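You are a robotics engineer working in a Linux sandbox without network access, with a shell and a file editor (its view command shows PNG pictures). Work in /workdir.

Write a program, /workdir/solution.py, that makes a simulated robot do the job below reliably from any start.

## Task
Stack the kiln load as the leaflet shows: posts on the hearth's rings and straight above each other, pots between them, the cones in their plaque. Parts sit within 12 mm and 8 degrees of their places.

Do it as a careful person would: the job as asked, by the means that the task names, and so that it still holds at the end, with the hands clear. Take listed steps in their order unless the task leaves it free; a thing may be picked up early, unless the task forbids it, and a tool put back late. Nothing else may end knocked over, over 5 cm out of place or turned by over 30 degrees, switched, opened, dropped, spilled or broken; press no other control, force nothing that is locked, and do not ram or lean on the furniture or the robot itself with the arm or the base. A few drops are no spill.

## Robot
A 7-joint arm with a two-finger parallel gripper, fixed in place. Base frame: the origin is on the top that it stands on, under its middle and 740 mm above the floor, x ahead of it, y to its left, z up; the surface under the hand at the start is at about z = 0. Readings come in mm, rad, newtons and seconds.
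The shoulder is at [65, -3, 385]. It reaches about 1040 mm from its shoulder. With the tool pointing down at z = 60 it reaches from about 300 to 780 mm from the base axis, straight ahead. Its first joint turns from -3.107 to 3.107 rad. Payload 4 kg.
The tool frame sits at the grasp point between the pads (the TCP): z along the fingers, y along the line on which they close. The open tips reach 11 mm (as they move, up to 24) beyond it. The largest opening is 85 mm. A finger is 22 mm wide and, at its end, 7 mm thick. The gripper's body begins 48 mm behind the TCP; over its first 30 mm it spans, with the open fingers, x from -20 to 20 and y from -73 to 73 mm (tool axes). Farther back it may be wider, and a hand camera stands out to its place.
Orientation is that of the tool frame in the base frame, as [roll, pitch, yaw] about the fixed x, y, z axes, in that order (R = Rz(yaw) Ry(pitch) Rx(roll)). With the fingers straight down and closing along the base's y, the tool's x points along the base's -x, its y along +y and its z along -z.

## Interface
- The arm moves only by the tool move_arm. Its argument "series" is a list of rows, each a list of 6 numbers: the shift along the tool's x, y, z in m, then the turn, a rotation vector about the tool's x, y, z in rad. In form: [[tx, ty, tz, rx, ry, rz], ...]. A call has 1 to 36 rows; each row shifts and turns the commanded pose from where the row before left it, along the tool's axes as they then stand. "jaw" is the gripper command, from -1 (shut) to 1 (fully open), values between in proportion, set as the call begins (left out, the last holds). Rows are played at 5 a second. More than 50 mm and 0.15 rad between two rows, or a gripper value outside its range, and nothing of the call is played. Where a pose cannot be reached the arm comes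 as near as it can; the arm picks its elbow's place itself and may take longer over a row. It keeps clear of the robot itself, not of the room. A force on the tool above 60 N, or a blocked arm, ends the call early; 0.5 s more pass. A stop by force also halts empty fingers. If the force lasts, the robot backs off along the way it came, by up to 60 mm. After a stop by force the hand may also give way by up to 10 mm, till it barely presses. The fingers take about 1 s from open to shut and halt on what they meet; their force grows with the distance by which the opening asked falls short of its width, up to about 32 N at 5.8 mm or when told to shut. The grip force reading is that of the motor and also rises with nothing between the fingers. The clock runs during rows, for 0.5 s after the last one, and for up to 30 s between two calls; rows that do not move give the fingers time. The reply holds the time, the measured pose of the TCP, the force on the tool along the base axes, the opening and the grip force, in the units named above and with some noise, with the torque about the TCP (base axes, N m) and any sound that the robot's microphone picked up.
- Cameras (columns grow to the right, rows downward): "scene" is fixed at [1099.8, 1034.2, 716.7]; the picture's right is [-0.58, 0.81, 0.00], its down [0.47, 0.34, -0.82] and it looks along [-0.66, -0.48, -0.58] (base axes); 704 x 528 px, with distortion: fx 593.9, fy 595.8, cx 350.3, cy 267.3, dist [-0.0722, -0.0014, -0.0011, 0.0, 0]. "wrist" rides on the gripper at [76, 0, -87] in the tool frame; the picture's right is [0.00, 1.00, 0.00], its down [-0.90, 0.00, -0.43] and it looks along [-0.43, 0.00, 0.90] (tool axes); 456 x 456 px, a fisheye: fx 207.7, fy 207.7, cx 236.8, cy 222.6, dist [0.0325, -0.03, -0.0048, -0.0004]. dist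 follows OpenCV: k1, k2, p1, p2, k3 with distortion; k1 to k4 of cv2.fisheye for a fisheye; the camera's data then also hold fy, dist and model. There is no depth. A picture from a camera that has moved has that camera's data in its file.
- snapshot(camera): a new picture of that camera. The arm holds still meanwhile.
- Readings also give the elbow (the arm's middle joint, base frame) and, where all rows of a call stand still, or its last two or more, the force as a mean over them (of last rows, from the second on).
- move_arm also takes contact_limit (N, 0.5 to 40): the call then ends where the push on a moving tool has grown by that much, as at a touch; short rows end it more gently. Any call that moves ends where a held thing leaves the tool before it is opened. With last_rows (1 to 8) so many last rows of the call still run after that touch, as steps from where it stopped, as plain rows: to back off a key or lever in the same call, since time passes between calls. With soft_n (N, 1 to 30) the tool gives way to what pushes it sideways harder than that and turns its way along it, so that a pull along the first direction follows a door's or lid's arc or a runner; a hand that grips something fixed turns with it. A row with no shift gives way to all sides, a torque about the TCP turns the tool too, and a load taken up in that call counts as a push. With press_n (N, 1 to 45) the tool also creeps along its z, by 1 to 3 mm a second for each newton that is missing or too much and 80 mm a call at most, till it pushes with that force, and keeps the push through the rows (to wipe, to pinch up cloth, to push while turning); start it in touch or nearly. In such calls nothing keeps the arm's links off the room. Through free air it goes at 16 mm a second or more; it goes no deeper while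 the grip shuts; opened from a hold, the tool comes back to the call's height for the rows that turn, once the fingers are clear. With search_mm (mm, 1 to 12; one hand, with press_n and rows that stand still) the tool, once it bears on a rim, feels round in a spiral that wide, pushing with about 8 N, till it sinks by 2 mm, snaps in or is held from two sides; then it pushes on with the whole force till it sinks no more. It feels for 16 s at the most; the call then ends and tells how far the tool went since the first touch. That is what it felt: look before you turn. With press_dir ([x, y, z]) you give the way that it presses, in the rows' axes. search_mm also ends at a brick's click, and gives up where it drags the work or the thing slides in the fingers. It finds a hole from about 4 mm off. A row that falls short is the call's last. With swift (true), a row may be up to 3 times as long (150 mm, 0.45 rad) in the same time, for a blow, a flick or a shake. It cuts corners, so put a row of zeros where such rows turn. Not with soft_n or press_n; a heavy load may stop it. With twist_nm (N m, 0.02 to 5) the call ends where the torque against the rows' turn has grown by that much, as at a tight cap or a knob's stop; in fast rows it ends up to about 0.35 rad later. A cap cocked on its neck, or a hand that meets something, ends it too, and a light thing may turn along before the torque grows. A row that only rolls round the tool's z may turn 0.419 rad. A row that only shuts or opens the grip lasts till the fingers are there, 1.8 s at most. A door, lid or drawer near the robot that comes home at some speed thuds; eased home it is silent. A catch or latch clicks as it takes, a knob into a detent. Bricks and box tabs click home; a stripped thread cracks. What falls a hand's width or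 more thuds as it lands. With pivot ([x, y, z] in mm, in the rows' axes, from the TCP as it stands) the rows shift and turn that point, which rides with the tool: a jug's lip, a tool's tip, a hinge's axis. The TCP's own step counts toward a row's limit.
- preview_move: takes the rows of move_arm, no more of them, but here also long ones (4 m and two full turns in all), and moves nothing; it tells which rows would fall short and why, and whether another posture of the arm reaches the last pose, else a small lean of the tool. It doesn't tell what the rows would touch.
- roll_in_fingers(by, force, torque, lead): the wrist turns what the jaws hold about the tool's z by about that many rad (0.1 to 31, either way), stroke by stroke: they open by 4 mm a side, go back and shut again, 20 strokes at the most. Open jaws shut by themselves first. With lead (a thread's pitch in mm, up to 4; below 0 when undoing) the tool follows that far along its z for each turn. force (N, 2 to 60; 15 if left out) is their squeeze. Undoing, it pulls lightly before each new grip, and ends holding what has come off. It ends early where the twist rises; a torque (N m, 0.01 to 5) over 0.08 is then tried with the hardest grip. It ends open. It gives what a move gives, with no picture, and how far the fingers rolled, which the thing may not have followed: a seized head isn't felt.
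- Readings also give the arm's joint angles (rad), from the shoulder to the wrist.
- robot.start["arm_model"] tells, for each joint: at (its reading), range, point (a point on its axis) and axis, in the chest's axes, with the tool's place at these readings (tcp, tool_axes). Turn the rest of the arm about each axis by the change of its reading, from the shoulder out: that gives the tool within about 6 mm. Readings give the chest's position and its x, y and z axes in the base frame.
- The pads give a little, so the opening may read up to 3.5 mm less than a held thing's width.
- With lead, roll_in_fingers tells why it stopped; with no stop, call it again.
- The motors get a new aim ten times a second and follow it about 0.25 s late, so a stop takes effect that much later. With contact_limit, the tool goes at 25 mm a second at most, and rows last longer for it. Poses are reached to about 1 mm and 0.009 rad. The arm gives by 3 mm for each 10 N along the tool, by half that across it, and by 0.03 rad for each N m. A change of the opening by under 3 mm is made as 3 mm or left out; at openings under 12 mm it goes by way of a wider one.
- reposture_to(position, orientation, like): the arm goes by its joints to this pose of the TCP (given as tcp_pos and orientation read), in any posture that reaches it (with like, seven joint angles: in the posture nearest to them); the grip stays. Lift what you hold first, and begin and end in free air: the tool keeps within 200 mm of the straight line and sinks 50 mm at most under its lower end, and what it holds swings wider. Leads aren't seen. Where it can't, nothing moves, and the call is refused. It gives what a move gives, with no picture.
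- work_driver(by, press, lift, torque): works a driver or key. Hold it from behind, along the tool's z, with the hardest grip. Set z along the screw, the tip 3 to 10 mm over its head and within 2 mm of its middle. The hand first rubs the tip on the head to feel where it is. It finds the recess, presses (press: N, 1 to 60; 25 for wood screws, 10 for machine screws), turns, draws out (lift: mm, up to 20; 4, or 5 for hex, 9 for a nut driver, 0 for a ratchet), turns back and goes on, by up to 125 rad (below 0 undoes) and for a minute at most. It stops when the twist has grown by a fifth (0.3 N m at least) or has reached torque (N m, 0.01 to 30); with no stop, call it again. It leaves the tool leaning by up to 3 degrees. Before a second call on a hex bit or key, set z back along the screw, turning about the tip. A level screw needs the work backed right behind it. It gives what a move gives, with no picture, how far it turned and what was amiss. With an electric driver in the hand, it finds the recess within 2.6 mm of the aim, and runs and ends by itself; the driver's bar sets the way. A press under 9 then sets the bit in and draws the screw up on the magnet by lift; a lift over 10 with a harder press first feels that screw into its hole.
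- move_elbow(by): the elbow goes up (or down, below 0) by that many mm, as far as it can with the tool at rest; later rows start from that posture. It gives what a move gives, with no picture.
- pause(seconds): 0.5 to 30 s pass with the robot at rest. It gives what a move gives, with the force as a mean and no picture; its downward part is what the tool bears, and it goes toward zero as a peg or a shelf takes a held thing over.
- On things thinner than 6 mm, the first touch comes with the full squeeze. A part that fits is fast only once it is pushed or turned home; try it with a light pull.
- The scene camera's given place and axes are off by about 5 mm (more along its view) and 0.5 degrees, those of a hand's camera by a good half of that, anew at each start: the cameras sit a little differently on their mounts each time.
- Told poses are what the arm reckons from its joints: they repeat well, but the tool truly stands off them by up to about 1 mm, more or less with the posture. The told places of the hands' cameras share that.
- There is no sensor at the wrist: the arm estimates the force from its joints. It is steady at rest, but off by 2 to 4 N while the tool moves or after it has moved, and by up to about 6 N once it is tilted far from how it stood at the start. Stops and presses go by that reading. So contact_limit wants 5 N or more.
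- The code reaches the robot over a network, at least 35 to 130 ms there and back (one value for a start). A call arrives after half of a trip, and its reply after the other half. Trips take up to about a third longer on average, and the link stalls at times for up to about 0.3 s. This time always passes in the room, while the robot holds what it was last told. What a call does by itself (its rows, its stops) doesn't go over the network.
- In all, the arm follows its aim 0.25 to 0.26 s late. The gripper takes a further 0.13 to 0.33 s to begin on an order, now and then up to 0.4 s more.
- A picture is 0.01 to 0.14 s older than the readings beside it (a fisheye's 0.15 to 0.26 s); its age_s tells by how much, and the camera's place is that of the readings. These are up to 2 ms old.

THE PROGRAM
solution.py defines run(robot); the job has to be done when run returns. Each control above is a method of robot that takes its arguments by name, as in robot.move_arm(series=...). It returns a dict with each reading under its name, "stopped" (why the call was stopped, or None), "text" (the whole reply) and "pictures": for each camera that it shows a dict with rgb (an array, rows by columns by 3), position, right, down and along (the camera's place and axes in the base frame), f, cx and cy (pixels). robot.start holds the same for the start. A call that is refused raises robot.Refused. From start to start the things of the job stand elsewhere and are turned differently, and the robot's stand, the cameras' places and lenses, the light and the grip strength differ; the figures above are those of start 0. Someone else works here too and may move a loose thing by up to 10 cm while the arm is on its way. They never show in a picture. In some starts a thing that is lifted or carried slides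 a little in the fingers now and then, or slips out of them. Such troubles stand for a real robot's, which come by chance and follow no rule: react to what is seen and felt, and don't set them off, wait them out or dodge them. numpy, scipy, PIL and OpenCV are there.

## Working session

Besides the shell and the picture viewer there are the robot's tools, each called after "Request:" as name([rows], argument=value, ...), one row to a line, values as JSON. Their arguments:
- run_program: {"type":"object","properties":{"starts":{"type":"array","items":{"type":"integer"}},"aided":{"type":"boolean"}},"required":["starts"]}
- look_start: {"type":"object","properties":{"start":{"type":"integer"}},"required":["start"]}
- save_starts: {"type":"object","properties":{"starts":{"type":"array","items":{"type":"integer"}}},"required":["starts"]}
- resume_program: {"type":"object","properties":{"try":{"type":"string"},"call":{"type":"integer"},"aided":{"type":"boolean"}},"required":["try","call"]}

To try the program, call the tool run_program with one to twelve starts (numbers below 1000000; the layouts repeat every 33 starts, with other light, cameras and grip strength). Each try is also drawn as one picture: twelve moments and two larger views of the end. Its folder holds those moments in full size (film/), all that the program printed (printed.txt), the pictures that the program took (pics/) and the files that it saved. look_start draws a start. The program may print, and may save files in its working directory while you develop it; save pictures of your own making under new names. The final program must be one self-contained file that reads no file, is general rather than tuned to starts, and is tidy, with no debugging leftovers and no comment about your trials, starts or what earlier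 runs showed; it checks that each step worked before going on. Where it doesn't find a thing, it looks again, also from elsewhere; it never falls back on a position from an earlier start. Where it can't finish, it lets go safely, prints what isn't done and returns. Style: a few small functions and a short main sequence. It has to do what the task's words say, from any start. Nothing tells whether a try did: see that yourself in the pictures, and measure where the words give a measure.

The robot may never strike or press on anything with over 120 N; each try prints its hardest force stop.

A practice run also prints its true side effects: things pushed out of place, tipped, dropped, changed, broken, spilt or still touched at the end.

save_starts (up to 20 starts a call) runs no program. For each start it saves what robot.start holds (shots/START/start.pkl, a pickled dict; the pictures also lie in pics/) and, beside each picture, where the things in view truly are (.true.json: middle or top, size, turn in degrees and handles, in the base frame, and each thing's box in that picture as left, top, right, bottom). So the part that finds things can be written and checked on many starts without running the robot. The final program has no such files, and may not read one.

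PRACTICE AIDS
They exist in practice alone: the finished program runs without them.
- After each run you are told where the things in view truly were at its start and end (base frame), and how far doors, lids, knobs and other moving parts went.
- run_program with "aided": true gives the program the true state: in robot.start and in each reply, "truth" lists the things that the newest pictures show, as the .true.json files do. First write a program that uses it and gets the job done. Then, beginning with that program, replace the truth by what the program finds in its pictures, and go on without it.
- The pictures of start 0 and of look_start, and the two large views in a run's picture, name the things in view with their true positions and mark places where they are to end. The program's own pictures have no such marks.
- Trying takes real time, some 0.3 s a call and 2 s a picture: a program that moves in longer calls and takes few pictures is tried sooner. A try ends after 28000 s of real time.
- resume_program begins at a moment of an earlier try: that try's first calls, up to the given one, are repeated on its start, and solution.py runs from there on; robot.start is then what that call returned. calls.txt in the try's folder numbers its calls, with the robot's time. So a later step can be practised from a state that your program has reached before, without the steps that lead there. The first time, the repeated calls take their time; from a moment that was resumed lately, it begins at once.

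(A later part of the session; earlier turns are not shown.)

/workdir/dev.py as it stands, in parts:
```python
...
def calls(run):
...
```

```bash
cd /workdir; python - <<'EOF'
from dev import *
def show(run,rng):
    cs=calls(run)
    for i in rng:
        if i>=len(cs): break
        n,kw,r=cs[i]
        print(i,n,len(kw.get('series',[])),np.round(np.sum(kw['series'],0)[:3]*1000) if 'series' in kw else (np.round(kw.get('position',0)),np.array(kw.get('like',0))),r.get('tcp_pos'),r.get('joint angles'),r.get('elbow'),r.get('stopped'))
    return cs
cs=show('022_start1017',range(5)); print(open('runs/022_start1017/log.txt').read())
import re
n=int(re.search(r'fell short (\d+)',open('runs/022_start130/log.txt').read()).group(1))
show('022_start130',range(n-5,n+2))
EOF
grep -v guess runs/022_start130/log.txt | grep -B7 -A1 -E "fell short" | cut -c1-170; python tmp/stats.py 022 | cut -c1-140
```

```text
0 start 0 (np.int64(0), array(0)) [-4.1, 459.2, 296.5] [1.618, 0.475, -0.133, 1.611, 0.07, 1.061, 1.372] [56.1, 191.9, 759.1] None
1 move_arm 5 [ -0.  -0. -93.] [-4.1, 459.2, 390.4] [1.48, 0.412, -0.344, 1.414, 0.14, 1.34, 1.311] [80.9, 164.9, 771.0] None
2 move_arm 18 [-3.  1. -0.] [-3.8, 460.0, 390.4] [1.482, 0.414, -0.344, 1.412, 0.141, 1.34, 1.295] [80.8, 166.1, 771.0] stopped in row 2: the arm was blocked (arm near the robot's body); the commanded pose is now the measured one
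   REFUSED hop [ 1.59  0.39 -0.17  1.43  0.07  1.33 -0.19]

157 move_arm 5 [ 0. 40. 21.] [719.6, 214.5, 77.1] [-0.093, 1.346, -0.012, 1.185, -1.4, 1.072, 0.869] [468.3, -43.1, 479.0] None
158 snapshot 0 (np.int64(0), array(0)) None None None None
159 move_arm 12 [ 0.  0. 40.] [731.9, 247.1, 61.0] [-0.044, 1.393, -0.031, 1.119, -1.419, 1.026, 0.848] [473.0, -23.9, 458.9] None
160 move_arm 5 [0. 0. 0.] [731.7, 247.3, 61.0] [-0.044, 1.393, -0.031, 1.119, -1.419, 1.026, 0.848] [473.0, -23.9, 458.9] None
161 move_arm 1 [0. 0. 0.] [731.7, 249.0, 67.0] [-0.052, 1.395, -0.044, 1.121, -1.428, 1.038, 0.873] [473.0, -27.0, 459.0] None
162 move_arm 5 [0. 0. 0.] [731.8, 249.1, 67.0] [-0.052, 1.396, -0.045, 1.119, -1.428, 1.04, 0.871] [472.9, -26.8, 458.0] None
163 move_arm 5 [  2. -97. -48.] [730.8, 251.5, 167.3] [-0.023, 1.178, -0.005, 1.23, -1.384, 1.052, 0.728] [448.0, -15.0, 545.9] None
   refit cup [ 1.58 -0.75  0.  ] 0.0 [0.95 0.96 1.  ] [448.34 323.03  48.  ]
STEP shelf [401.29 350.07 108.  ] 0 1 1
   options 632 [216, 216, 216]
   from shelf [750.54 329.54  52.  ] to [401.29 350.07 108.  ] tilt 62 86 width 8
   picture 155 t 295.7
   refit shelf [-0.72 -2.54  0.  ] 0.0 [0.85 0.92 0.91] [749.81 327.    52.  ]
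   picture 158 t 298.6
TROUBLE the arm fell short 162
   picture 173 t 330.3
022_start1008 TROUBLE the plaque is not where it was 342
022_start114 TROUBLE the short post is not where it was 183
022_start114 TROUBLE stopped in row 4: the held thing left the tool; the commanded pose is now the measured one 367
022_start130 TROUBLE the cup is not where it was 97
022_start130 TROUBLE the arm fell short 162
cup hover 34 q [0.89 0.93] 102 0.97 shift [6.4 5.9 2.3] 102 1.0
cup near 34 q [-0.    0.89] 130 0.96 shift [1.2 1.2 0.6] 128 0.2
cup placed 33 q [0.91 0.93] 128 0.96 shift [2.1 2.  2. ] 130 0.7
dish hover 33 q [0.92 0.93] 1019 0.95 shift [2.9 2.5 2.3] 1019 1.0
dish near 33 q [0.9  0.91] 1019 0.94 shift [2.8 2.6 1.4] 1008 0.4
dish placed 33 q [0.94 0.95] 1019 0.96 shift [2.1 2.  1.9] 102 0.7
orange cone hover 11 q [0.73 0.74] 1008 0.77 shift [1.2 1.1 0.9] 112 0.8
orange cone near 11 q [0.81 0.81] 114 0.83 shift [0.9 0.8 0.7] 115 0.4
orange cone placed 11 q [0.51 0.59] 128 0.67 shift [2.5 2.  1.8] 102 1.5
plaque hover 13 q [0.86 0.89] 1008 0.94 shift [1.5 1.  1. ] 1008 0.9
plaque near 13 q [0.   0.88] 1008 0.93 shift [5.  0.6 0.5] 1008 0.4
plaque placed 11 q [0.72 0.83] 128 0.88 shift [2.  1.4 1.3] 102 1.1
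purple cone hover 11 q [0.74 0.75] 130 0.78 shift [1.7 1.6 1.3] 128 0.9
purple cone near 11 q [0.79 0.79] 114 0.84 shift [0.5 0.5 0.5] 128 0.3
purple cone placed 11 q [0.59 0.7 ] 1019 0.72 shift [2.3 1.7 1.5] 1012 1.2
shelf hover 23 q [0.64 0.67] 1019 0.85 shift [3.7 3.4 2.7] 1008 1.9
shelf near 1 q [0.85] 130 0.85 shift [0.9] 130 0.9
shelf placed 23 q [0.82 0.85] 1008 0.9 shift [6.5 4.6 4.3] 128 1.8
short post hover 34 q [0.75 0.77] 102 0.85 shift [1.4 1.3 1.3] 112 0.6
short post near 34 q [-0.08  0.58] 114 0.83 shift [2.4 1.9 1. ] 114 0.4
short post placed 33 q [0.7  0.74] 1005 0.89 shift [3.  2.3 2.2] 130 1.6
tall post hover 33 q [0.83 0.88] 1008 0.91 shift [1.6 1.5 1.3] 1019 0.9
tall post near 33 q [0.8  0.81] 1019 0.88 shift [0.7 0.6 0.6] 112 0.2
tall post placed 33 q [0.71 0.72] 128 0.79 shift [2.1 2.  1.9] 115 1.0
vase hover 22 q [0.85 0.9 ] 128 0.95 shift [1.5 1.5 1.4] 1019 1.0
vase near 22 q [0.92 0.93] 128 0.95 shift [1.2 0.9 0.8] 131 0.5
vase placed 22 q [0.64 0.8 ] 128 0.96 shift [2.4 2.3 2.3] 131 1.4
yellow cone hover 11 q [0.75 0.76] 1008 0.77 shift [1.3 1.1 1. ] 1008 0.8
yellow cone near 11 q [0.8  0.81] 1019 0.83 shift [0.8 0.8 0.6] 1019 0.3
yellow cone placed 11 q [0.44 0.58] 128 0.66 shift [2.4 2.4 2.1] 1012 1.6
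cup 33 touch [-0.12  0.54  1.04  1.04  1.28] 022_start1008 grip [45.9  46.02 47.6  47.7 ]
dish 33 touch [-0.25  0.58  1.12  1.75  2.15] 022_start131 grip [47.9 48.  49.3 49.7]
orange cone 11 touch [-0.1  0.2  0.4  0.5  0.5] 022_start130 grip [17.1 17.1 17.2 17.6]
plaque 11 touch [-0.29  0.31  0.71  0.91  0.91] 022_start115 grip [33.8  33.85 33.95 34.1 ]
purple cone 11 touch [-0.3  0.1  0.5  0.5  0.6] 022_start1012 grip [17.1 17.1 17.1 17.6]
shelf 23 touch [-4.64 -4.14 -3.64 -3.34 -3.34] 022_start1012 grip [ 8.1 18.  20.7 24.4]
short post 33 touch [-0.28  0.35  0.82  0.82  0.9 ] 022_start131 grip [25.5 25.5 25.6 26.1]
tall post 33 touch [-0.32  0.42  1.02  1.02  3.42] 022_start114 grip [25.5 25.5 25.7 26. ]
vase 22 touch [-0.75  0.29  1.12  1.32  2.62] 022_start131 grip [25.1 25.2 25.8 26.1]
yellow cone 11 touch [0.  0.4 0.6 0.7 0.9] 022_start112 grip [17.1 17.1 17.2 17.7]
```

```bash
cd /workdir; grep -v guess runs/022_start1019/log.txt | grep -E "^hearth|from|touch|grip|refit (dish|shelf)" | sed -n '1p;22,75p' | cut -c1-150
```

```text
hearth [450.3  301.88  12.  ] -0.03555375089802483 camera [-0.97  1.    1.48] [-2.8  -2.02  4.47] [-0.01 -0.07]
   grip 19.5 35.8 [-0.5, -0.3, 6.6] [ 1.61  5.36 -2.69]
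   touch [ 0.03  0.23 -4.54] [0.9, -1.6, 1.7] False 8.1
   refit shelf [-0.47  0.31  0.  ] 0.0 [0.91 0.94 1.  ] [449.83 302.18 108.  ]
   from short post [302.63 375.8   12.  ] to [450.26 235.38 116.  ] tilt 0 0 width 26
   grip 25.7 35.6 [0.3, -0.5, 0.5] [ 0.29 -0.52 -0.72]
   touch [0.14 0.12 0.42] [-0.8, -0.2, 1.2] True 25.7
   from short post [302.71 300.89  12.  ] to [507.91 335.09 116.  ] tilt 15 15 width 26
   grip 25.7 35.6 [-1.0, 0.3, 2.2] [-0.15 -0.26 -0.22]
   touch [0.59 1.03 0.35] [-1.7, 0.2, 2.7] True 25.7
   from short post [302.74 226.43  12.  ] to [392.73 335.16 116.  ] tilt 30 30 width 26
   grip 25.7 35.8 [-2.1, -0.7, 0.9] [-0.19  0.1  -0.47]
   touch [ 0.41 -0.49  0.3 ] [-2.4, 0.4, 1.8] True 25.7
   from dish [237.86 389.92  12.  ] to [450.33 354.41 116.  ] tilt 0 0 width 49
   refit dish [0.29 0.55 0.  ] 0.0 [0.94 0.98 1.  ] [238.15 390.46  12.  ]
   refit dish [ 0.01 -0.06  0.  ] 0.0 [0.91 0.93 1.  ] [238.16 390.4   12.  ]
   grip 48.0 35.5 [-1.4, -2.5, 3.4] [ 0.44 -0.29 -0.92]
   touch [0.67 0.09 1.12] [-1.2, -0.3, 0.9] True 48.0
   refit dish [-0.21  0.04  0.  ] 0.0 [0.96 0.98 1.  ] [450.12 354.45 116.  ]
   from dish [214.4  310.36  12.  ] to [404.79 275.64 116.  ] tilt 15 15 width 49
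   refit dish [ 0.88 -0.22  0.  ] 0.0 [0.92 0.98 1.  ] [215.28 310.15  12.  ]
   refit dish [ 0.35 -0.21  0.  ] 0.0 [0.9  0.98 1.  ] [215.63 309.93  12.  ]
   grip 49.3 35.7 [-0.9, 0.9, 3.0] [-0.41  0.12 -0.49]
   touch [0.37 0.07 0.48] [-1.8, -1.0, 0.7] True 49.3
   refit dish [-0.17  0.98  0.  ] 0.0 [0.95 0.98 1.  ] [404.62 276.62 116.  ]
   from dish [213.5  206.58  12.  ] to [495.78 275.58 116.  ] tilt 15 15 width 49
   refit dish [ 1.13 -2.64  0.  ] 0.0 [0.93 0.98 1.  ] [214.64 203.94  12.  ]
   refit dish [-0.17 -0.12  0.  ] 0.0 [0.94 0.97 1.  ] [214.46 203.81  12.  ]
   grip 48.7 34.9 [-1.8, 1.2, 1.2] [ 0.35 -0.13 -0.8 ]
   touch [0.5  0.3  0.58] [0.1, -1.4, 1.6] True 48.7
   refit dish [ 0.24 -0.06  0.  ] 0.0 [0.94 0.97 1.  ] [496.02 275.52 116.  ]
   from shelf [101.32 281.03  52.  ] to [450.3  301.88 156.  ] tilt 62 86 width 8
   refit shelf [-1.13  0.02  0.  ] 0.0 [0.64 0.91 0.89] [100.2  281.05  52.  ]
   grip 20.8 36.2 [1.6, -0.8, 7.0] [-0.35  2.78 -0.95]
   touch [ 0.27 -0.2  -4.44] [1.7, -2.7, 1.9] False 8.1
   refit shelf [-0.07  4.56  0.  ] 0.0 [0.87 0.94 1.  ] [450.23 306.44 156.  ]
   from vase [695.12 512.64  12.  ] to [494.78 274.35 164.  ] tilt 30 30 width 25
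   grip 26.0 36.1 [1.2, -2.0, 0.0] [-0.08 -0.13 -0.22]
   touch [0.32 0.17 0.25] [0.7, -1.3, 0.5] True 26.0
   from vase [836.89 449.99  12.  ] to [405.78 274.4  164.  ] tilt 45 45 width 25
   grip 25.7 36.1 [-1.3, -1.5, 2.2] [ 0.78  0.46 -0.52]
   touch [ 0.09 -0.29  1.12] [1.8, 0.2, 1.1] True 25.7
   from plaque [297.75 482.44  12.  ] to [450.32 344.88 164.  ] tilt 0 0 width 34
   grip 34.1 35.2 [-1.6, -0.9, 1.9] [-0.31  0.45 -0.41]
   touch [-0.32 -0.38  0.31] [-0.5, -0.2, 2.0] True 34.1
   from yellow cone [ 65.96 440.69  12.  ] to [485.9  345.44 174.  ] tilt 0 0 width 17.5
   grip 17.1 36.2 [-1.2, -0.4, 0.7] [-0.01 -0.3  -0.5 ]
   touch [0.31 0.11 0.1 ] [-0.3, -1.0, 1.9] True 17.1
   from orange cone [175.46 440.43  12.  ] to [450.2  345.75 174.  ] tilt 0 0 width 17.5
   grip 17.1 35.3 [-2.2, 0.6, -0.3] [ 0.04 -0.18 -0.1 ]
   touch [ 0.59  0.25 -0.1 ] [-1.6, -0.9, 1.4] True 17.1
   from purple cone [131.38 460.97  12.  ] to [414.51 346.06 174.  ] tilt 0 0 width 17.5
   grip 17.1 35.4 [0.0, -1.4, 1.3] [-0.13 -0.49 -0.2 ]
   touch [0.59 0.34 0.  ] [-0.2, -0.3, -0.1] True 17.1
   refit shelf [-0.82  1.08  0.  ] 0.0 [0.59 0.51 1.  ] [449.41 307.52 156.  ]
```

```bash
cd /workdir; ls; cat build.sh; wc -l src/*.py; cat src/d_arm.py
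```

```text
build.sh
cal.py
core.py
dev.py
ed.py
kiln.py
lib.py
mk.sh
motion.py
pics
runs
shapefit.py
shots
solution.py
src
start0
tmp
#!/bin/bash
# kiln.py: for offline work; solution.py: with the recorder, or without the DEV lines if "final" is given
cat src/[a-z]_*.py src/devsay.py > kiln.py
if [ "$1" = final ]; then cat src/[a-z]_*.py | grep -v '# DEV$' > solution.py; else cat src/[a-z]_*.py src/rec.py > solution.py; fi
   66 src/a_geom.py
  163 src/b_parts.py
  288 src/c_see.py
  124 src/d_arm.py
    3 src/devsay.py
  160 src/e_plan.py
   14 src/exp_head.py
  331 src/f_job.py
   39 src/rec.py
 1188 total


# ---------------------------------------------------------------- the arm

class Trouble(Exception):
    """A step did not work out."""


def through(poses, step):
    """Poses a row apart on straight lines through the given ones, without the first."""
    found = []
    for a, b in zip(poses, poses[1:]):
        way, about = b[:3, 3] - a[:3, 3], rotvec(b @ inv(a))
        count = int(max(norm(way), norm(about) / 0.003) / step) + 1
        found += [shift(*part * way) @ turned(a, spin(part * about)) for part in np.arange(1, count + 1) / count]
    return found


class Arm:
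    """Moves the arm, and relates its joint angles to the tool's pose."""

    def __init__(self, robot):
        self.robot, self.reading, model = robot, robot.start, robot.start["arm_model"]
        points = np.add([*model["point"], model["tcp"]], robot.start["chest position"])
        self.shoulder, self.lengths = np.r_[points[0, :2], points[1, 2]], norm(np.diff(points[1::2], axis=0), axis=1)
        self.limits = np.array(model["range"])
        self.limits[0, 1] = 1.83        # beyond this the upper arm meets the pole on its stand
        self.pose, self.shut = self.measured, False

    @property
    def measured(self):
        return shift(*self.reading["tcp_pos"]) @ spin(Rotation.from_euler("xyz", self.reading["orientation"]).as_rotvec())

    @property
    def joints(self):
        return np.array(self.reading["joint angles"])

    @property
    def width(self):
        return self.reading["gripper_width"]

    @property
    def holding(self):
        return self.shut and self.width > 4

    def slack(self, joints):
        return np.minimum(joints - self.limits[:, 0], self.limits[:, 1] - joints).min(-1)

    def forward(self, joints):
        """The tool's poses, the elbow's and the wrist's places for rows of joint angles."""
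        upper = Rotation.from_euler("ZYZ", joints[:, :3] * [1, 1, -1])
        fore = upper * Rotation.from_rotvec(joints[:, 3:4] * [0, 1, 0])
        hand = fore * Rotation.from_euler("ZYZ", joints[:, 4:] * [-1, 1, -1] + [0, 0, np.pi])
        links = [link.apply([0, 0, length]) for link, length in zip((upper, fore, hand), self.lengths)]
        elbow, wrist, tool = self.shoulder + np.cumsum(links, axis=0)
        poses = np.tile(np.eye(4), (len(joints), 1, 1))
        poses[:, :3, :3], poses[:, :3, 3] = hand.as_matrix(), tool
        return poses, elbow, wrist

    def postures(self, poses, twist=0.0):
        """Joint angles for tool poses: the elbow up but away from the pole, the fifth joint near twist."""
        a, b, c = self.lengths
        x, y, z = (wrist := poses[:, :3, 3] - c * poses[:, :3, 2] - self.shoulder).T
        elbow = np.arccos(np.clip((x * x + y * y + z * z - a * a - b * b) / (2 * a * b), -1, 1))
        pitch = np.arctan2(np.hypot(x, y), z) - np.arctan2(b * np.sin(elbow), a + b * np.cos(elbow))
        swivel = Rotation.from_rotvec(unit(wrist) * 1.6 * np.maximum(np.arctan2(y, x) - 1.66, 0)[:, None])
        arm = np.c_[np.arctan2(y, x), pitch, 0 * x]
        upper = swivel * Rotation.from_euler("ZYZ", arm)
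        arm = np.where(swivel.magnitude()[:, None] > 0, upper.as_euler("ZYZ") * [1, 1, -1], arm)
        fore = upper * Rotation.from_rotvec(elbow[:, None] * [0, 1, 0])
        fifth, sixth, seventh = (fore.inv() * Rotation.from_matrix(poses[:, :3, :3])).as_euler("ZYZ").T
        flip = np.cos(fifth + twist) < 0
        fifth, seventh = (np.angle(np.exp(1j * (np.pi * flip - angle))) for angle in (fifth, seventh - np.pi))
        return np.c_[arm, elbow, fifth, np.where(flip, -sixth, sixth), seventh]

    def play(self, poses, opening=None, **options):
        """Runs through the poses and comes to rest; tells why it was stopped, if it was."""
        steps = [inv(a) @ b for a, b in zip([self.pose] + poses, poses)]
        rows = [np.r_[step[:3, 3] / 1000, rotvec(step)].tolist() for step in steps] + [[0.0] * 6] * (1 + bool(poses))
        if opening is not None:
            options["jaw"], self.shut = min(opening / 42.5 - 1, 1.0), opening == 0
        for first in range(0, len(rows), 36):
            self.reading = self.robot.move_arm(series=rows[first:first + 36], **options)
            if self.reading["stopped"]:
                self.pose = self.measured
                return self.reading["stopped"]
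        self.pose = ([self.pose] + poses)[-1]

    def confirm(self, stopped):
        """Raises Trouble unless the arm got there. Near full stretch it needs a moment to settle."""
        if not stopped and apart(self.pose, self.measured) > 3:
            stopped = self.play([self.pose] * 3)
        if stopped or apart(self.pose, self.measured) > 8:
            self.pose = self.measured
            raise Trouble(stopped or "the arm fell short")

    def go(self, *goals, step=40.0, **options):
        """Goes straight through the goals."""
        self.confirm(self.play(through([self.pose, *goals], step), **options))

    def feel_down(self, goal):
        """Goes slowly to the goal; tells whether it met something on the way."""
        return bool(self.play(through([self.pose, goal], 1.5), contact_limit=6))

    def swing(self, posture):
        """Goes straight by the joints to the posture, in short stretches."""
        count = int(np.abs(posture - self.joints)[:6].max() / 0.7) + 1
        for joints in np.linspace(self.joints, posture, count + 1)[1:]:
            pose = self.forward(joints[None])[0][0]
            angles = Rotation.from_matrix(pose[:3, :3]).as_euler("xyz")
            try:
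                self.reading = self.robot.reposture_to(position=pose[:3, 3].tolist(), orientation=angles.tolist(),
                                                       like=joints.tolist())
                self.pose = pose
                self.confirm(self.reading["stopped"])
            except self.robot.Refused:
                say('   REFUSED hop', joints)  # DEV
                self.go(*self.forward(np.linspace(self.joints, joints, 9)[1:])[0])

    def get_ready(self):
        """Rises, and takes the usual posture with the camera facing outward."""
        x, y, _ = self.pose[:3, 3]
        self.go(shift(z=390 - self.pose[2, 3]) @ self.pose)
        self.swing(self.postures((shift(x, y, 390) @ aim(bearing((x, y))))[None])[0])
```

```bash
cd /workdir; cat src/a_geom.py src/b_parts.py src/e_plan.py
```

```text
"""Stacks the kiln load as the leaflet shows. Lengths are in mm; poses are 4 x 4 matrices in the base frame."""
from contextlib import suppress
from dataclasses import dataclass
from itertools import product

import cv2
import numpy as np
from numpy.linalg import inv, norm
from scipy.spatial.transform import Rotation


# ---------------------------------------------------------------- poses

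def shift(x=0.0, y=0.0, z=0.0):
    pose = np.eye(4)
    pose[:3, 3] = x, y, z
    return pose


def spin(vector):
    pose = np.eye(4)
    pose[:3, :3] = cv2.Rodrigues(np.array(vector, float))[0]
    return pose


def turn(axis, degrees):
    return spin(np.eye(3)["xyz".index(axis)] * np.radians(degrees))


def turned(pose, rotation):
    """The pose turned on the spot, about the base's axes."""
    return shift(*pose[:3, 3]) @ rotation @ shift(*-pose[:3, 3]) @ pose


def ring_of_shifts(radius):
    return [shift(*apply(turn("z", yaw), (radius, 0, 0))) for yaw in range(0, 360, 60)]


def rotvec(pose):
    return Rotation.from_matrix(pose[:3, :3]).as_rotvec()


def apply(pose, points):
    return np.asarray(points, float) @ pose[:3, :3].T + pose[:3, 3]


def unit(vectors):
    return vectors / (norm(vectors, axis=-1, keepdims=True) + 1e-12)


def aim(heading, tilt=0.0, roll=0.0):
    """The tool pointing down, its fingers tipped by tilt toward the heading, where its camera is."""
    return turn("z", heading) @ turn("y", -tilt) @ turn("x", 180) @ turn("z", roll)


def bearing(vector):
    return np.degrees(np.arctan2(vector[1], vector[0]))


def lean(pose):
    return np.degrees(np.arccos(np.clip(pose[2, 2], -1, 1)))


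def apart(a, b):
    """How far two poses differ; a degree counts as 1.5 mm."""
    return max(norm(a[:3, 3] - b[:3, 3]), 1.5 * np.degrees(norm(rotvec(inv(a) @ b))))

# ---------------------------------------------------------------- the parts

BOARD = 12.0            # top of the board that the parts stand on
BOARD_TINT = 0.23, -0.21


def lathe(*profile, sides=32, start=0.0):
    """Rings of corners, from the bottom up, for a profile of (radius, height)."""
    angles = np.radians(start + np.arange(sides) * 360 / sides)
    return np.array([np.c_[r * np.cos(angles), r * np.sin(angles), np.full(sides, z)] for r, z in profile])


def box(length, width, height):
    return lathe((0.5 ** 0.5, 0), (0.5 ** 0.5, 1), sides=4, start=45) * [length, width, height]


@dataclass(eq=False)
class Kind:
    """A part's shape, with its origin under its middle and its front toward +y."""
    name: str
    count: int
    rings: np.ndarray
    tint: tuple             # log(red / green), log(blue / green)
    repeat: float = 0.0     # the turn after which it looks the same; 0 if it is round
    mouth: float = 0.0      # a pot's inner radius
    marks: tuple = ()       # circles on its top
    leans: float = 0.0      # its tilt when it rests on an edge
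    lies: float = 0.0       # its tilt when it has fallen over

    @property
    def height(self):
        return self.rings[-1, 0, 2]

    @property
    def radius(self):
        return norm(self.rings[..., :2], axis=-1).max()

    @property
    def rim(self):
        return lathe((self.mouth, self.height))[0] if self.mouth else self.rings[-1]

    def fallen(self):
        """A block that looks from above as the part does when it lies with its top toward -y."""
        side = np.c_[self.rings[..., 0].max(1), self.height / 2 - self.rings[:, 0, 2], np.zeros(len(self.rings))]
        edge = np.r_[side, side[::-1] * [-1, 1, 1]]
        return Kind(self.name, self.count, np.array([edge, edge + [0, 0, -self.rings[..., 1].min()]]), self.tint, 360)


POST_PLACES = [apply(turn("z", angle), (66.5, 0, 0)) for angle in (-90, 30, 150)]
SOCKETS = [(x, 0, 0) for x in (35.7, 0, -35.7)]
CONE_SHAPE = lathe((11.7, 0), (11.7, 16), (3, 60), sides=3, start=90)

HEARTH = Kind("hearth", 1, lathe((103.5, 0), (103.5, 36), sides=6), (0.05, -0.13), 120,
              marks=[lathe((17, 36))[0] + place for place in POST_PLACES])
LEAFLET = Kind("leaflet", 1, box(420, 2, 297), (0.03, -0.06))
TALL = Kind("tall post", 3, lathe((13, 0), (13, 60)), (0.25, -0.38), lies=90)
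SHORT = Kind("short post", 3, lathe((13, 0), (13, 40)), (0.09, -0.08), lies=90)
CUP = Kind("cup", 3, lathe((15, 0), (18.8, 6), (22.2, 14), (23.8, 24), (24, 35), (23.7, 46)), (-0.18, 0.23),
           mouth=20, leans=30, lies=85)
DISH = Kind("dish", 3, lathe((15, 0), (19, 4), (23.1, 10), (24.5, 18), (24.7, 28)), (0.73, -0.16),
            mouth=21, leans=35, lies=80)
VASE = Kind("vase", 2, lathe((13.5, 0), (18, 6), (21.7, 14), (22.3, 22), (21.5, 30), (18.2, 38), (13.6, 46),
                             (12.4, 54), (12.7, 62)), (-0.18, -0.2), mouth=9, lies=95)
SHELF = Kind("shelf", 2, lathe((87.5, 0), (87.5, 8), sides=64), (0.19, -0.34), leans=20)
PLAQUE = Kind("plaque", 1, box(108, 34, 16), (0.05, -0.1), 180,
              marks=[lathe((12.5, 16))[0] + socket for socket in SOCKETS])
YELLOW = Kind("yellow cone", 1, CONE_SHAPE, (0.16, -0.75), 120)
ORANGE = Kind("orange cone", 1, CONE_SHAPE, (0.5, -0.65), 120)
PURPLE = Kind("purple cone", 1, CONE_SHAPE, (0.26, 0.33), 120)
CONES = [YELLOW, ORANGE, PURPLE]
PARTS = [SHELF, CUP, DISH, VASE, *CONES, PLAQUE, TALL, SHORT]


@dataclass(eq=False)
class Thing:
    kind: Kind
    pose: np.ndarray

    @property
    def middle(self):
        return apply(self.pose, (0, 0, self.kind.height / 2))

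    @property
    def corners(self):
        return apply(self.pose, self.kind.rings.reshape(-1, 3))

    @property
    def top(self):
        return self.corners[:, 2].max()

    @property
    def upright(self):
        return lean(self.pose) < 6

    @property
    def fallen(self):
        return lean(self.pose) > 60

    def under(self, points, margin=0.0):
        """Whether the points lie over or under the thing."""
        return self.distance(points * [1, 1, 0] + self.middle * [0, 0, 1]) < margin

    def distance(self, points):
        """How far the points are outside the thing."""
        local, rings, half = apply(inv(self.pose), points), self.kind.rings, self.kind.height / 2
        if rings.shape[1] in (4, 6):
            sides = (rings[0] + np.roll(rings[0], 1, 0))[:, :2] / 2
            across = (local[..., :2] @ unit(sides).T - norm(sides, axis=1)).max(-1)
        else:
            radius = np.interp(local[..., 2], rings[:, 0, 2], norm(rings[:, 0, :2], axis=1))
            across = np.hypot(local[..., 0], local[..., 1]) - radius
        along = np.abs(local[..., 2] - half) - half
        return np.hypot(np.maximum(across, 0), np.maximum(along, 0)) + np.minimum(np.maximum(across, along), 0)


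def fixture(rings, pose):
    return Thing(Kind("fixture", 1, rings, (0, 0)), pose)


ROBOT_STAND = [fixture(box(220, 354, 36), shift(13, 40, 65)), fixture(lathe((29, 0), (29, 1200)), shift(-50, 173, 0)),
               fixture(lathe((55, 0), (55, 440)), shift(60, 0, 0))]
TABLE = fixture(box(4000, 4000, 100), shift(z=-100))


def ware_board(hearth):
    """The board that carries the hearth, and its two blocks for the shelves."""
    return [fixture(box(880, 330, BOARD), hearth @ shift(0, 50, -BOARD)),
            *(fixture(box(70, 70, 40), hearth @ shift(x, -20, 0)) for x in (-350, 350))]


def kiln_load(hearth):
    """The leaflet's steps: each part at its place."""
    def layer(post, pot, level):
        return ([(post, x, y, level) for x, y, _ in POST_PLACES] + [(pot, -0.79 * x, -0.79 * y, level) for x, y, _ in POST_PLACES]
                + [(SHELF, 0, 0, level + post.height)])

    places = layer(TALL, CUP, 36) + layer(SHORT, DISH, 104)
    places += [(VASE, 44.5, -27.5, 152), (VASE, -44.5, -27.5, 152), (PLAQUE, 0, 43, 152)]
    places += [(cone, x, 43, 162) for cone, (x, _, _) in zip(CONES, SOCKETS)]
    return [Thing(kind, hearth @ shift(*place)) for kind, *place in places]


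# ---------------------------------------------------------------- the hand

def tip_reach(opening):
    """How far the finger tips stand out beyond the TCP."""
    return np.sqrt(57.2 ** 2 - (opening / 2 - 5.3) ** 2) - 33.1


def hand_balls(opening):
    """The hand and wrist as balls (x, y, z, radius) in the tool frame."""
    y, z = opening / 2, tip_reach(opening)
    corner = (55 + y / 5, -77 - y / 4)
    rods = [((y + 3.5, z - 3.5), (y + 3.5, z - 34), 7.5, 3.7), ((y + 8, z - 42), (y + 25, z - 51), 6, 7.5),
            ((y + 7.5, z - 44), (13, -77), 13, 6.5), ((y + 25, z - 51), corner, 6, 8), (corner, (30, -86), 6, 10)]
    balls = [(x, side * b, c, radius) for start, end, half, radius in rods for b, c in np.linspace(start, end, 5)
             for x in (-half, 0, half) for side in (1, -1)]
    balls += [(a, b, -73, 15) for a, b in product((-18, 18), (-14, 0, 14))] + [(0, b, -92, 30) for b in (-14, 14)]
    balls += [(0, 0, c, 39) for c in range(-115, -320, -24)]
    balls += [(58, b, -158, 21) for b in (-24, 0, 24)] + [(82, 0, -99, 21), (-48, 0, -102, 22)]
    return np.array(balls)



# ---------------------------------------------------------------- planning

CARRY_LEVEL = BOARD + VASE.height       # nothing that stands loose on the board is higher
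ABOVE = 30.0                            # a part is felt down from this high, as it may have slid in the fingers
# Grips: the part's width, the height on it, and how far the finger tips go beyond that.
GRIPS = {TALL: [(26, 46, 16)], SHORT: [(26, 28, 14)], CUP: [(48, 34, 14)], DISH: [(49, 22, 13)],
         VASE: [(44, 22, 12), (25, 56, 8)], PLAQUE: [(34, 11, 7)], **dict.fromkeys(CONES, [(17.5, 15, 5.3)])}


@dataclass
class Hold:
    """The tool's pose in a part's frame as the fingers close and once it hangs in them, and the fingers' widths."""
    closing: np.ndarray
    carrying: np.ndarray
    width: float
    opening: float
    release: float


def sloped(degrees):
    """A shelf resting on its far side with the gripped side raised, which keeps the knuckles off the board."""
    return shift(x=-70) @ turn("y", -degrees) @ shift(x=70)


def holds(thing):
    """The ways to grip a part. A shelf is pinched by its rim."""
    kind, found = thing.kind, []
    if kind is SHELF:
        for roll in (90, -90):
            level = shift(85.5, 0, 4) @ aim(180, 90, roll)
            on_block = [Hold(shift(81, 0, 6) @ aim(180, tilt, roll), level, 8, 70 - tilt / 2, 42) for tilt in (62, 55)]
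            found += on_block if thing.top < 100 else [Hold(sloped(3) @ level, level, 8, 36, 42)]
    else:
        tilts = (45, 60, 75) + ((90, 115, 135, -65, -90, -115) if thing.fallen else (0, 15, -15, 30, -30))
        for (width, height, beyond), tilt, heading in product(GRIPS[kind], tilts, (0, 180) if kind in CONES else (0,)):
            overlap = min(beyond, 6) if abs(tilt) > 40 else beyond
            tool = shift(0, 2.9 * (kind in CONES), height) @ aim(heading, tilt) @ shift(z=overlap - tip_reach(width))
            found.append(Hold(tool, tool, width, width + 16, width + 12))
    return found


def way_out(grasp):
    """The open hand draws back from a part, then rises to where its camera sees it well."""
    near = grasp @ shift(z=-40)
    return [near, shift(z=45) @ near]


def gaps(poses, balls, obstacles):
    """The gap between the balls and each obstacle (first axis) at each of the tool's poses; 99 if it is wide."""
    points = (poses[..., :3, :3] @ balls[:, :3].T + poses[..., :3, 3:]).swapaxes(-1, -2)
    low, high = (pick(points.reshape(-1, 3) + sign * 65, axis=0) for pick, sign in ((np.min, -1), (np.max, 1)))
    found = np.full((len(obstacles), *poses.shape[:-2]), 99.0)
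    for i, obstacle in enumerate(obstacles):
        if (obstacle.corners.max(0) > low).all() and (obstacle.corners.min(0) < high).all():
            found[i] = (obstacle.distance(points) - balls[:, 3]).min(-1)
    return found


def grasp_costs(arm, grasps, opening, obstacles):
    """How awkward each grasp is, for the joints and for what stands round it; infinite if it won't do."""
    ways = np.array([[grasp, grasp @ shift(z=-20), *way_out(grasp), shift(z=25) @ grasp, shift(z=50) @ grasp]
                     for grasp in grasps])
    slack = arm.slack(arm.postures(ways.reshape(-1, 4, 4))).reshape(len(grasps), -1).min(1)
    costs, usable = np.full(len(grasps), np.inf), slack > 0.1
    if usable.any():
        room = gaps(ways[usable], hand_balls(opening), obstacles).min(-1)
        costs[usable] = np.where(room.min(0) > 0.5, (np.maximum(14 - room, 0) ** 2).sum(0), np.inf)
    return costs + 150 * np.maximum(0.6 - slack, 0) + 25 * (1 + grasps[:, 2, 2])


def load_balls(opening, kind=None, carrying=None):
    """The hand and the part that it carries, with room for that to slide."""
    corners = apply(inv(carrying), kind.rings[:, ::max(1, kind.rings.shape[1] // 16)].reshape(-1, 3)) if kind else []
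    return np.array([*hand_balls(opening), *((*corner, 0 if kind is SHELF else 10) for corner in corners)])


def steeper(pose, tilt):
    """The pose with the fingers no more than tilt from straight down."""
    excess = max(0, 180 - lean(pose) - tilt)
    return turned(pose, spin(unit(np.cross(pose[:3, 2], (0, 0, -1))) * np.radians(excess)))


def clear_over(arm, stops, twists, balls, obstacles):
    """Raises three tool poses till the joints' straight ways between them are free. Gives their postures, or None."""
    shares = np.maximum(1 - np.abs(np.linspace(0, 2, 25)[:, None] - [0, 1, 2]), 0)
    ceiling = max(420, stops[:, 2, 3].max())
    while stops[:, 2, 3].max() <= ceiling:
        postures = arm.postures(stops, twists)
        poses, elbows, wrists = arm.forward(shares @ postures)
        lowest = (poses[:, 2, :3] @ balls[:, :3].T - balls[:, 3]).min(1) + poses[:, 2, 3]
        forearm = np.min([obstacle.distance(np.linspace(elbows, wrists, 7)).min(0) for obstacle in obstacles], axis=0)
        tight = (lowest < CARRY_LEVEL + 12) | (gaps(poses, balls, obstacles).min(0) < 20) | (forearm < 55)
        if not tight.any():
            return postures if arm.slack(postures).min() > 0.08 else None
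        stops[:, 2, 3] += 12 * shares[tight].max(0)
    return None


def route(arm, twist, start, goal, balls, obstacles):
    """A way over everything: the pose to rise to from start, and the postures that lead on to above the goal; or None."""
    first, usual = arm.postures(start[None], twist)[0], arm.postures(goal[None])[0]
    lasts = [last for last in (usual, arm.postures(goal[None], usual[4] + np.pi)[0]) if abs(last[4]) < 2.3]
    for last, tilt in product(sorted(lasts, key=lambda last: norm(last - first)), (90, 45, 0)):
        middle = steeper(arm.forward((first + last)[None] / 2)[0][0], tilt)
        middle[:3, 3] = (start + goal)[:3, 3] / 2
        stops = np.array([start, middle, goal])
        postures = clear_over(arm, stops, np.linspace(first[4], last[4], 3), balls, obstacles)
        if postures is not None:
            return stops[0], postures
    return None


def lift_off(thing, grasp):
    """Straight up, after drawing the part out from under the robot's stand if it reaches under it."""
    plate, slide = ROBOT_STAND[0], np.zeros(3)
    while plate.under(thing.corners + slide, 10).any():
        slide[:2] += 5 * unit((thing.middle - plate.middle)[:2])
    return [shift(*slide[:2], rise) @ grasp for rise in (3, 60 if thing.kind is SHELF else 25)]


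@dataclass
class Move:
    """A part, how it is held, the tool's poses for taking it and letting it go, and the pose that it then has."""
    thing: Thing
    hold: Hold
    grasp: np.ndarray
    release: np.ndarray
    goal: np.ndarray


def rehearse(arm, move, scenery):
    """Whether there are ways to the part, and with it to its place."""
    thing, hold, others = move.thing, move.hold, [each for each in scenery if each is not move.thing]
    fetch = route(arm, arm.joints[4], arm.pose, way_out(move.grasp)[-1], load_balls(max(arm.width, hold.opening)), scenery)
    return fetch and route(arm, fetch[1][-1, 4], lift_off(thing, move.grasp)[-1], shift(z=ABOVE) @ move.release,
                           load_balls(hold.width, thing.kind, hold.carrying), others)


def plan_move(arm, things, place, scenery, skip=0):
    """The least awkward move that brings one of the things to the place, or None; the best few may be skipped."""
    kind, options = place.kind, []
    step, slope = (3, sloped(4)) if kind is SHELF else (kind.repeat or 15, np.eye(4))
    turns = np.array([turn("z", yaw) for yaw in np.arange(0, 360, step)])
    sides = np.r_[turns, shift(z=kind.height) @ turn("x", 180) @ turns] if kind in (TALL, SHORT) else turns
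    for thing, hold in ((thing, hold) for thing in things for hold in holds(thing)):
        others = [each for each in scenery if each is not thing]
        grasps, releases = thing.pose @ sides @ hold.closing, place.pose @ turns @ slope @ hold.carrying
        first, last = arm.postures(grasps)[:, 6:], arm.postures(releases)[:, 6]
        costs = 2 * (np.abs(first - arm.joints[6]) + np.abs(last - first))
        costs += grasp_costs(arm, grasps, hold.opening, others)[:, None]
        if np.isfinite(costs).any():
            costs += grasp_costs(arm, releases, hold.release, others)
        options += [(costs[i, j], Move(thing, hold, grasps[i], releases[j], place.pose @ turns[j]))
                    for i, j in np.argwhere(costs < np.inf)]
    options.sort(key=lambda option: option[0])
    ranks = np.unique(np.geomspace(1, len(options), 40).astype(int)) - 1 if options else []
    say('   options', len(options), [round(o[0]) for o in options[:3]])  # DEV
    return next((options[rank][1] for rank in np.roll(ranks, -skip) if rehearse(arm, options[rank][1], scenery)), None)
```

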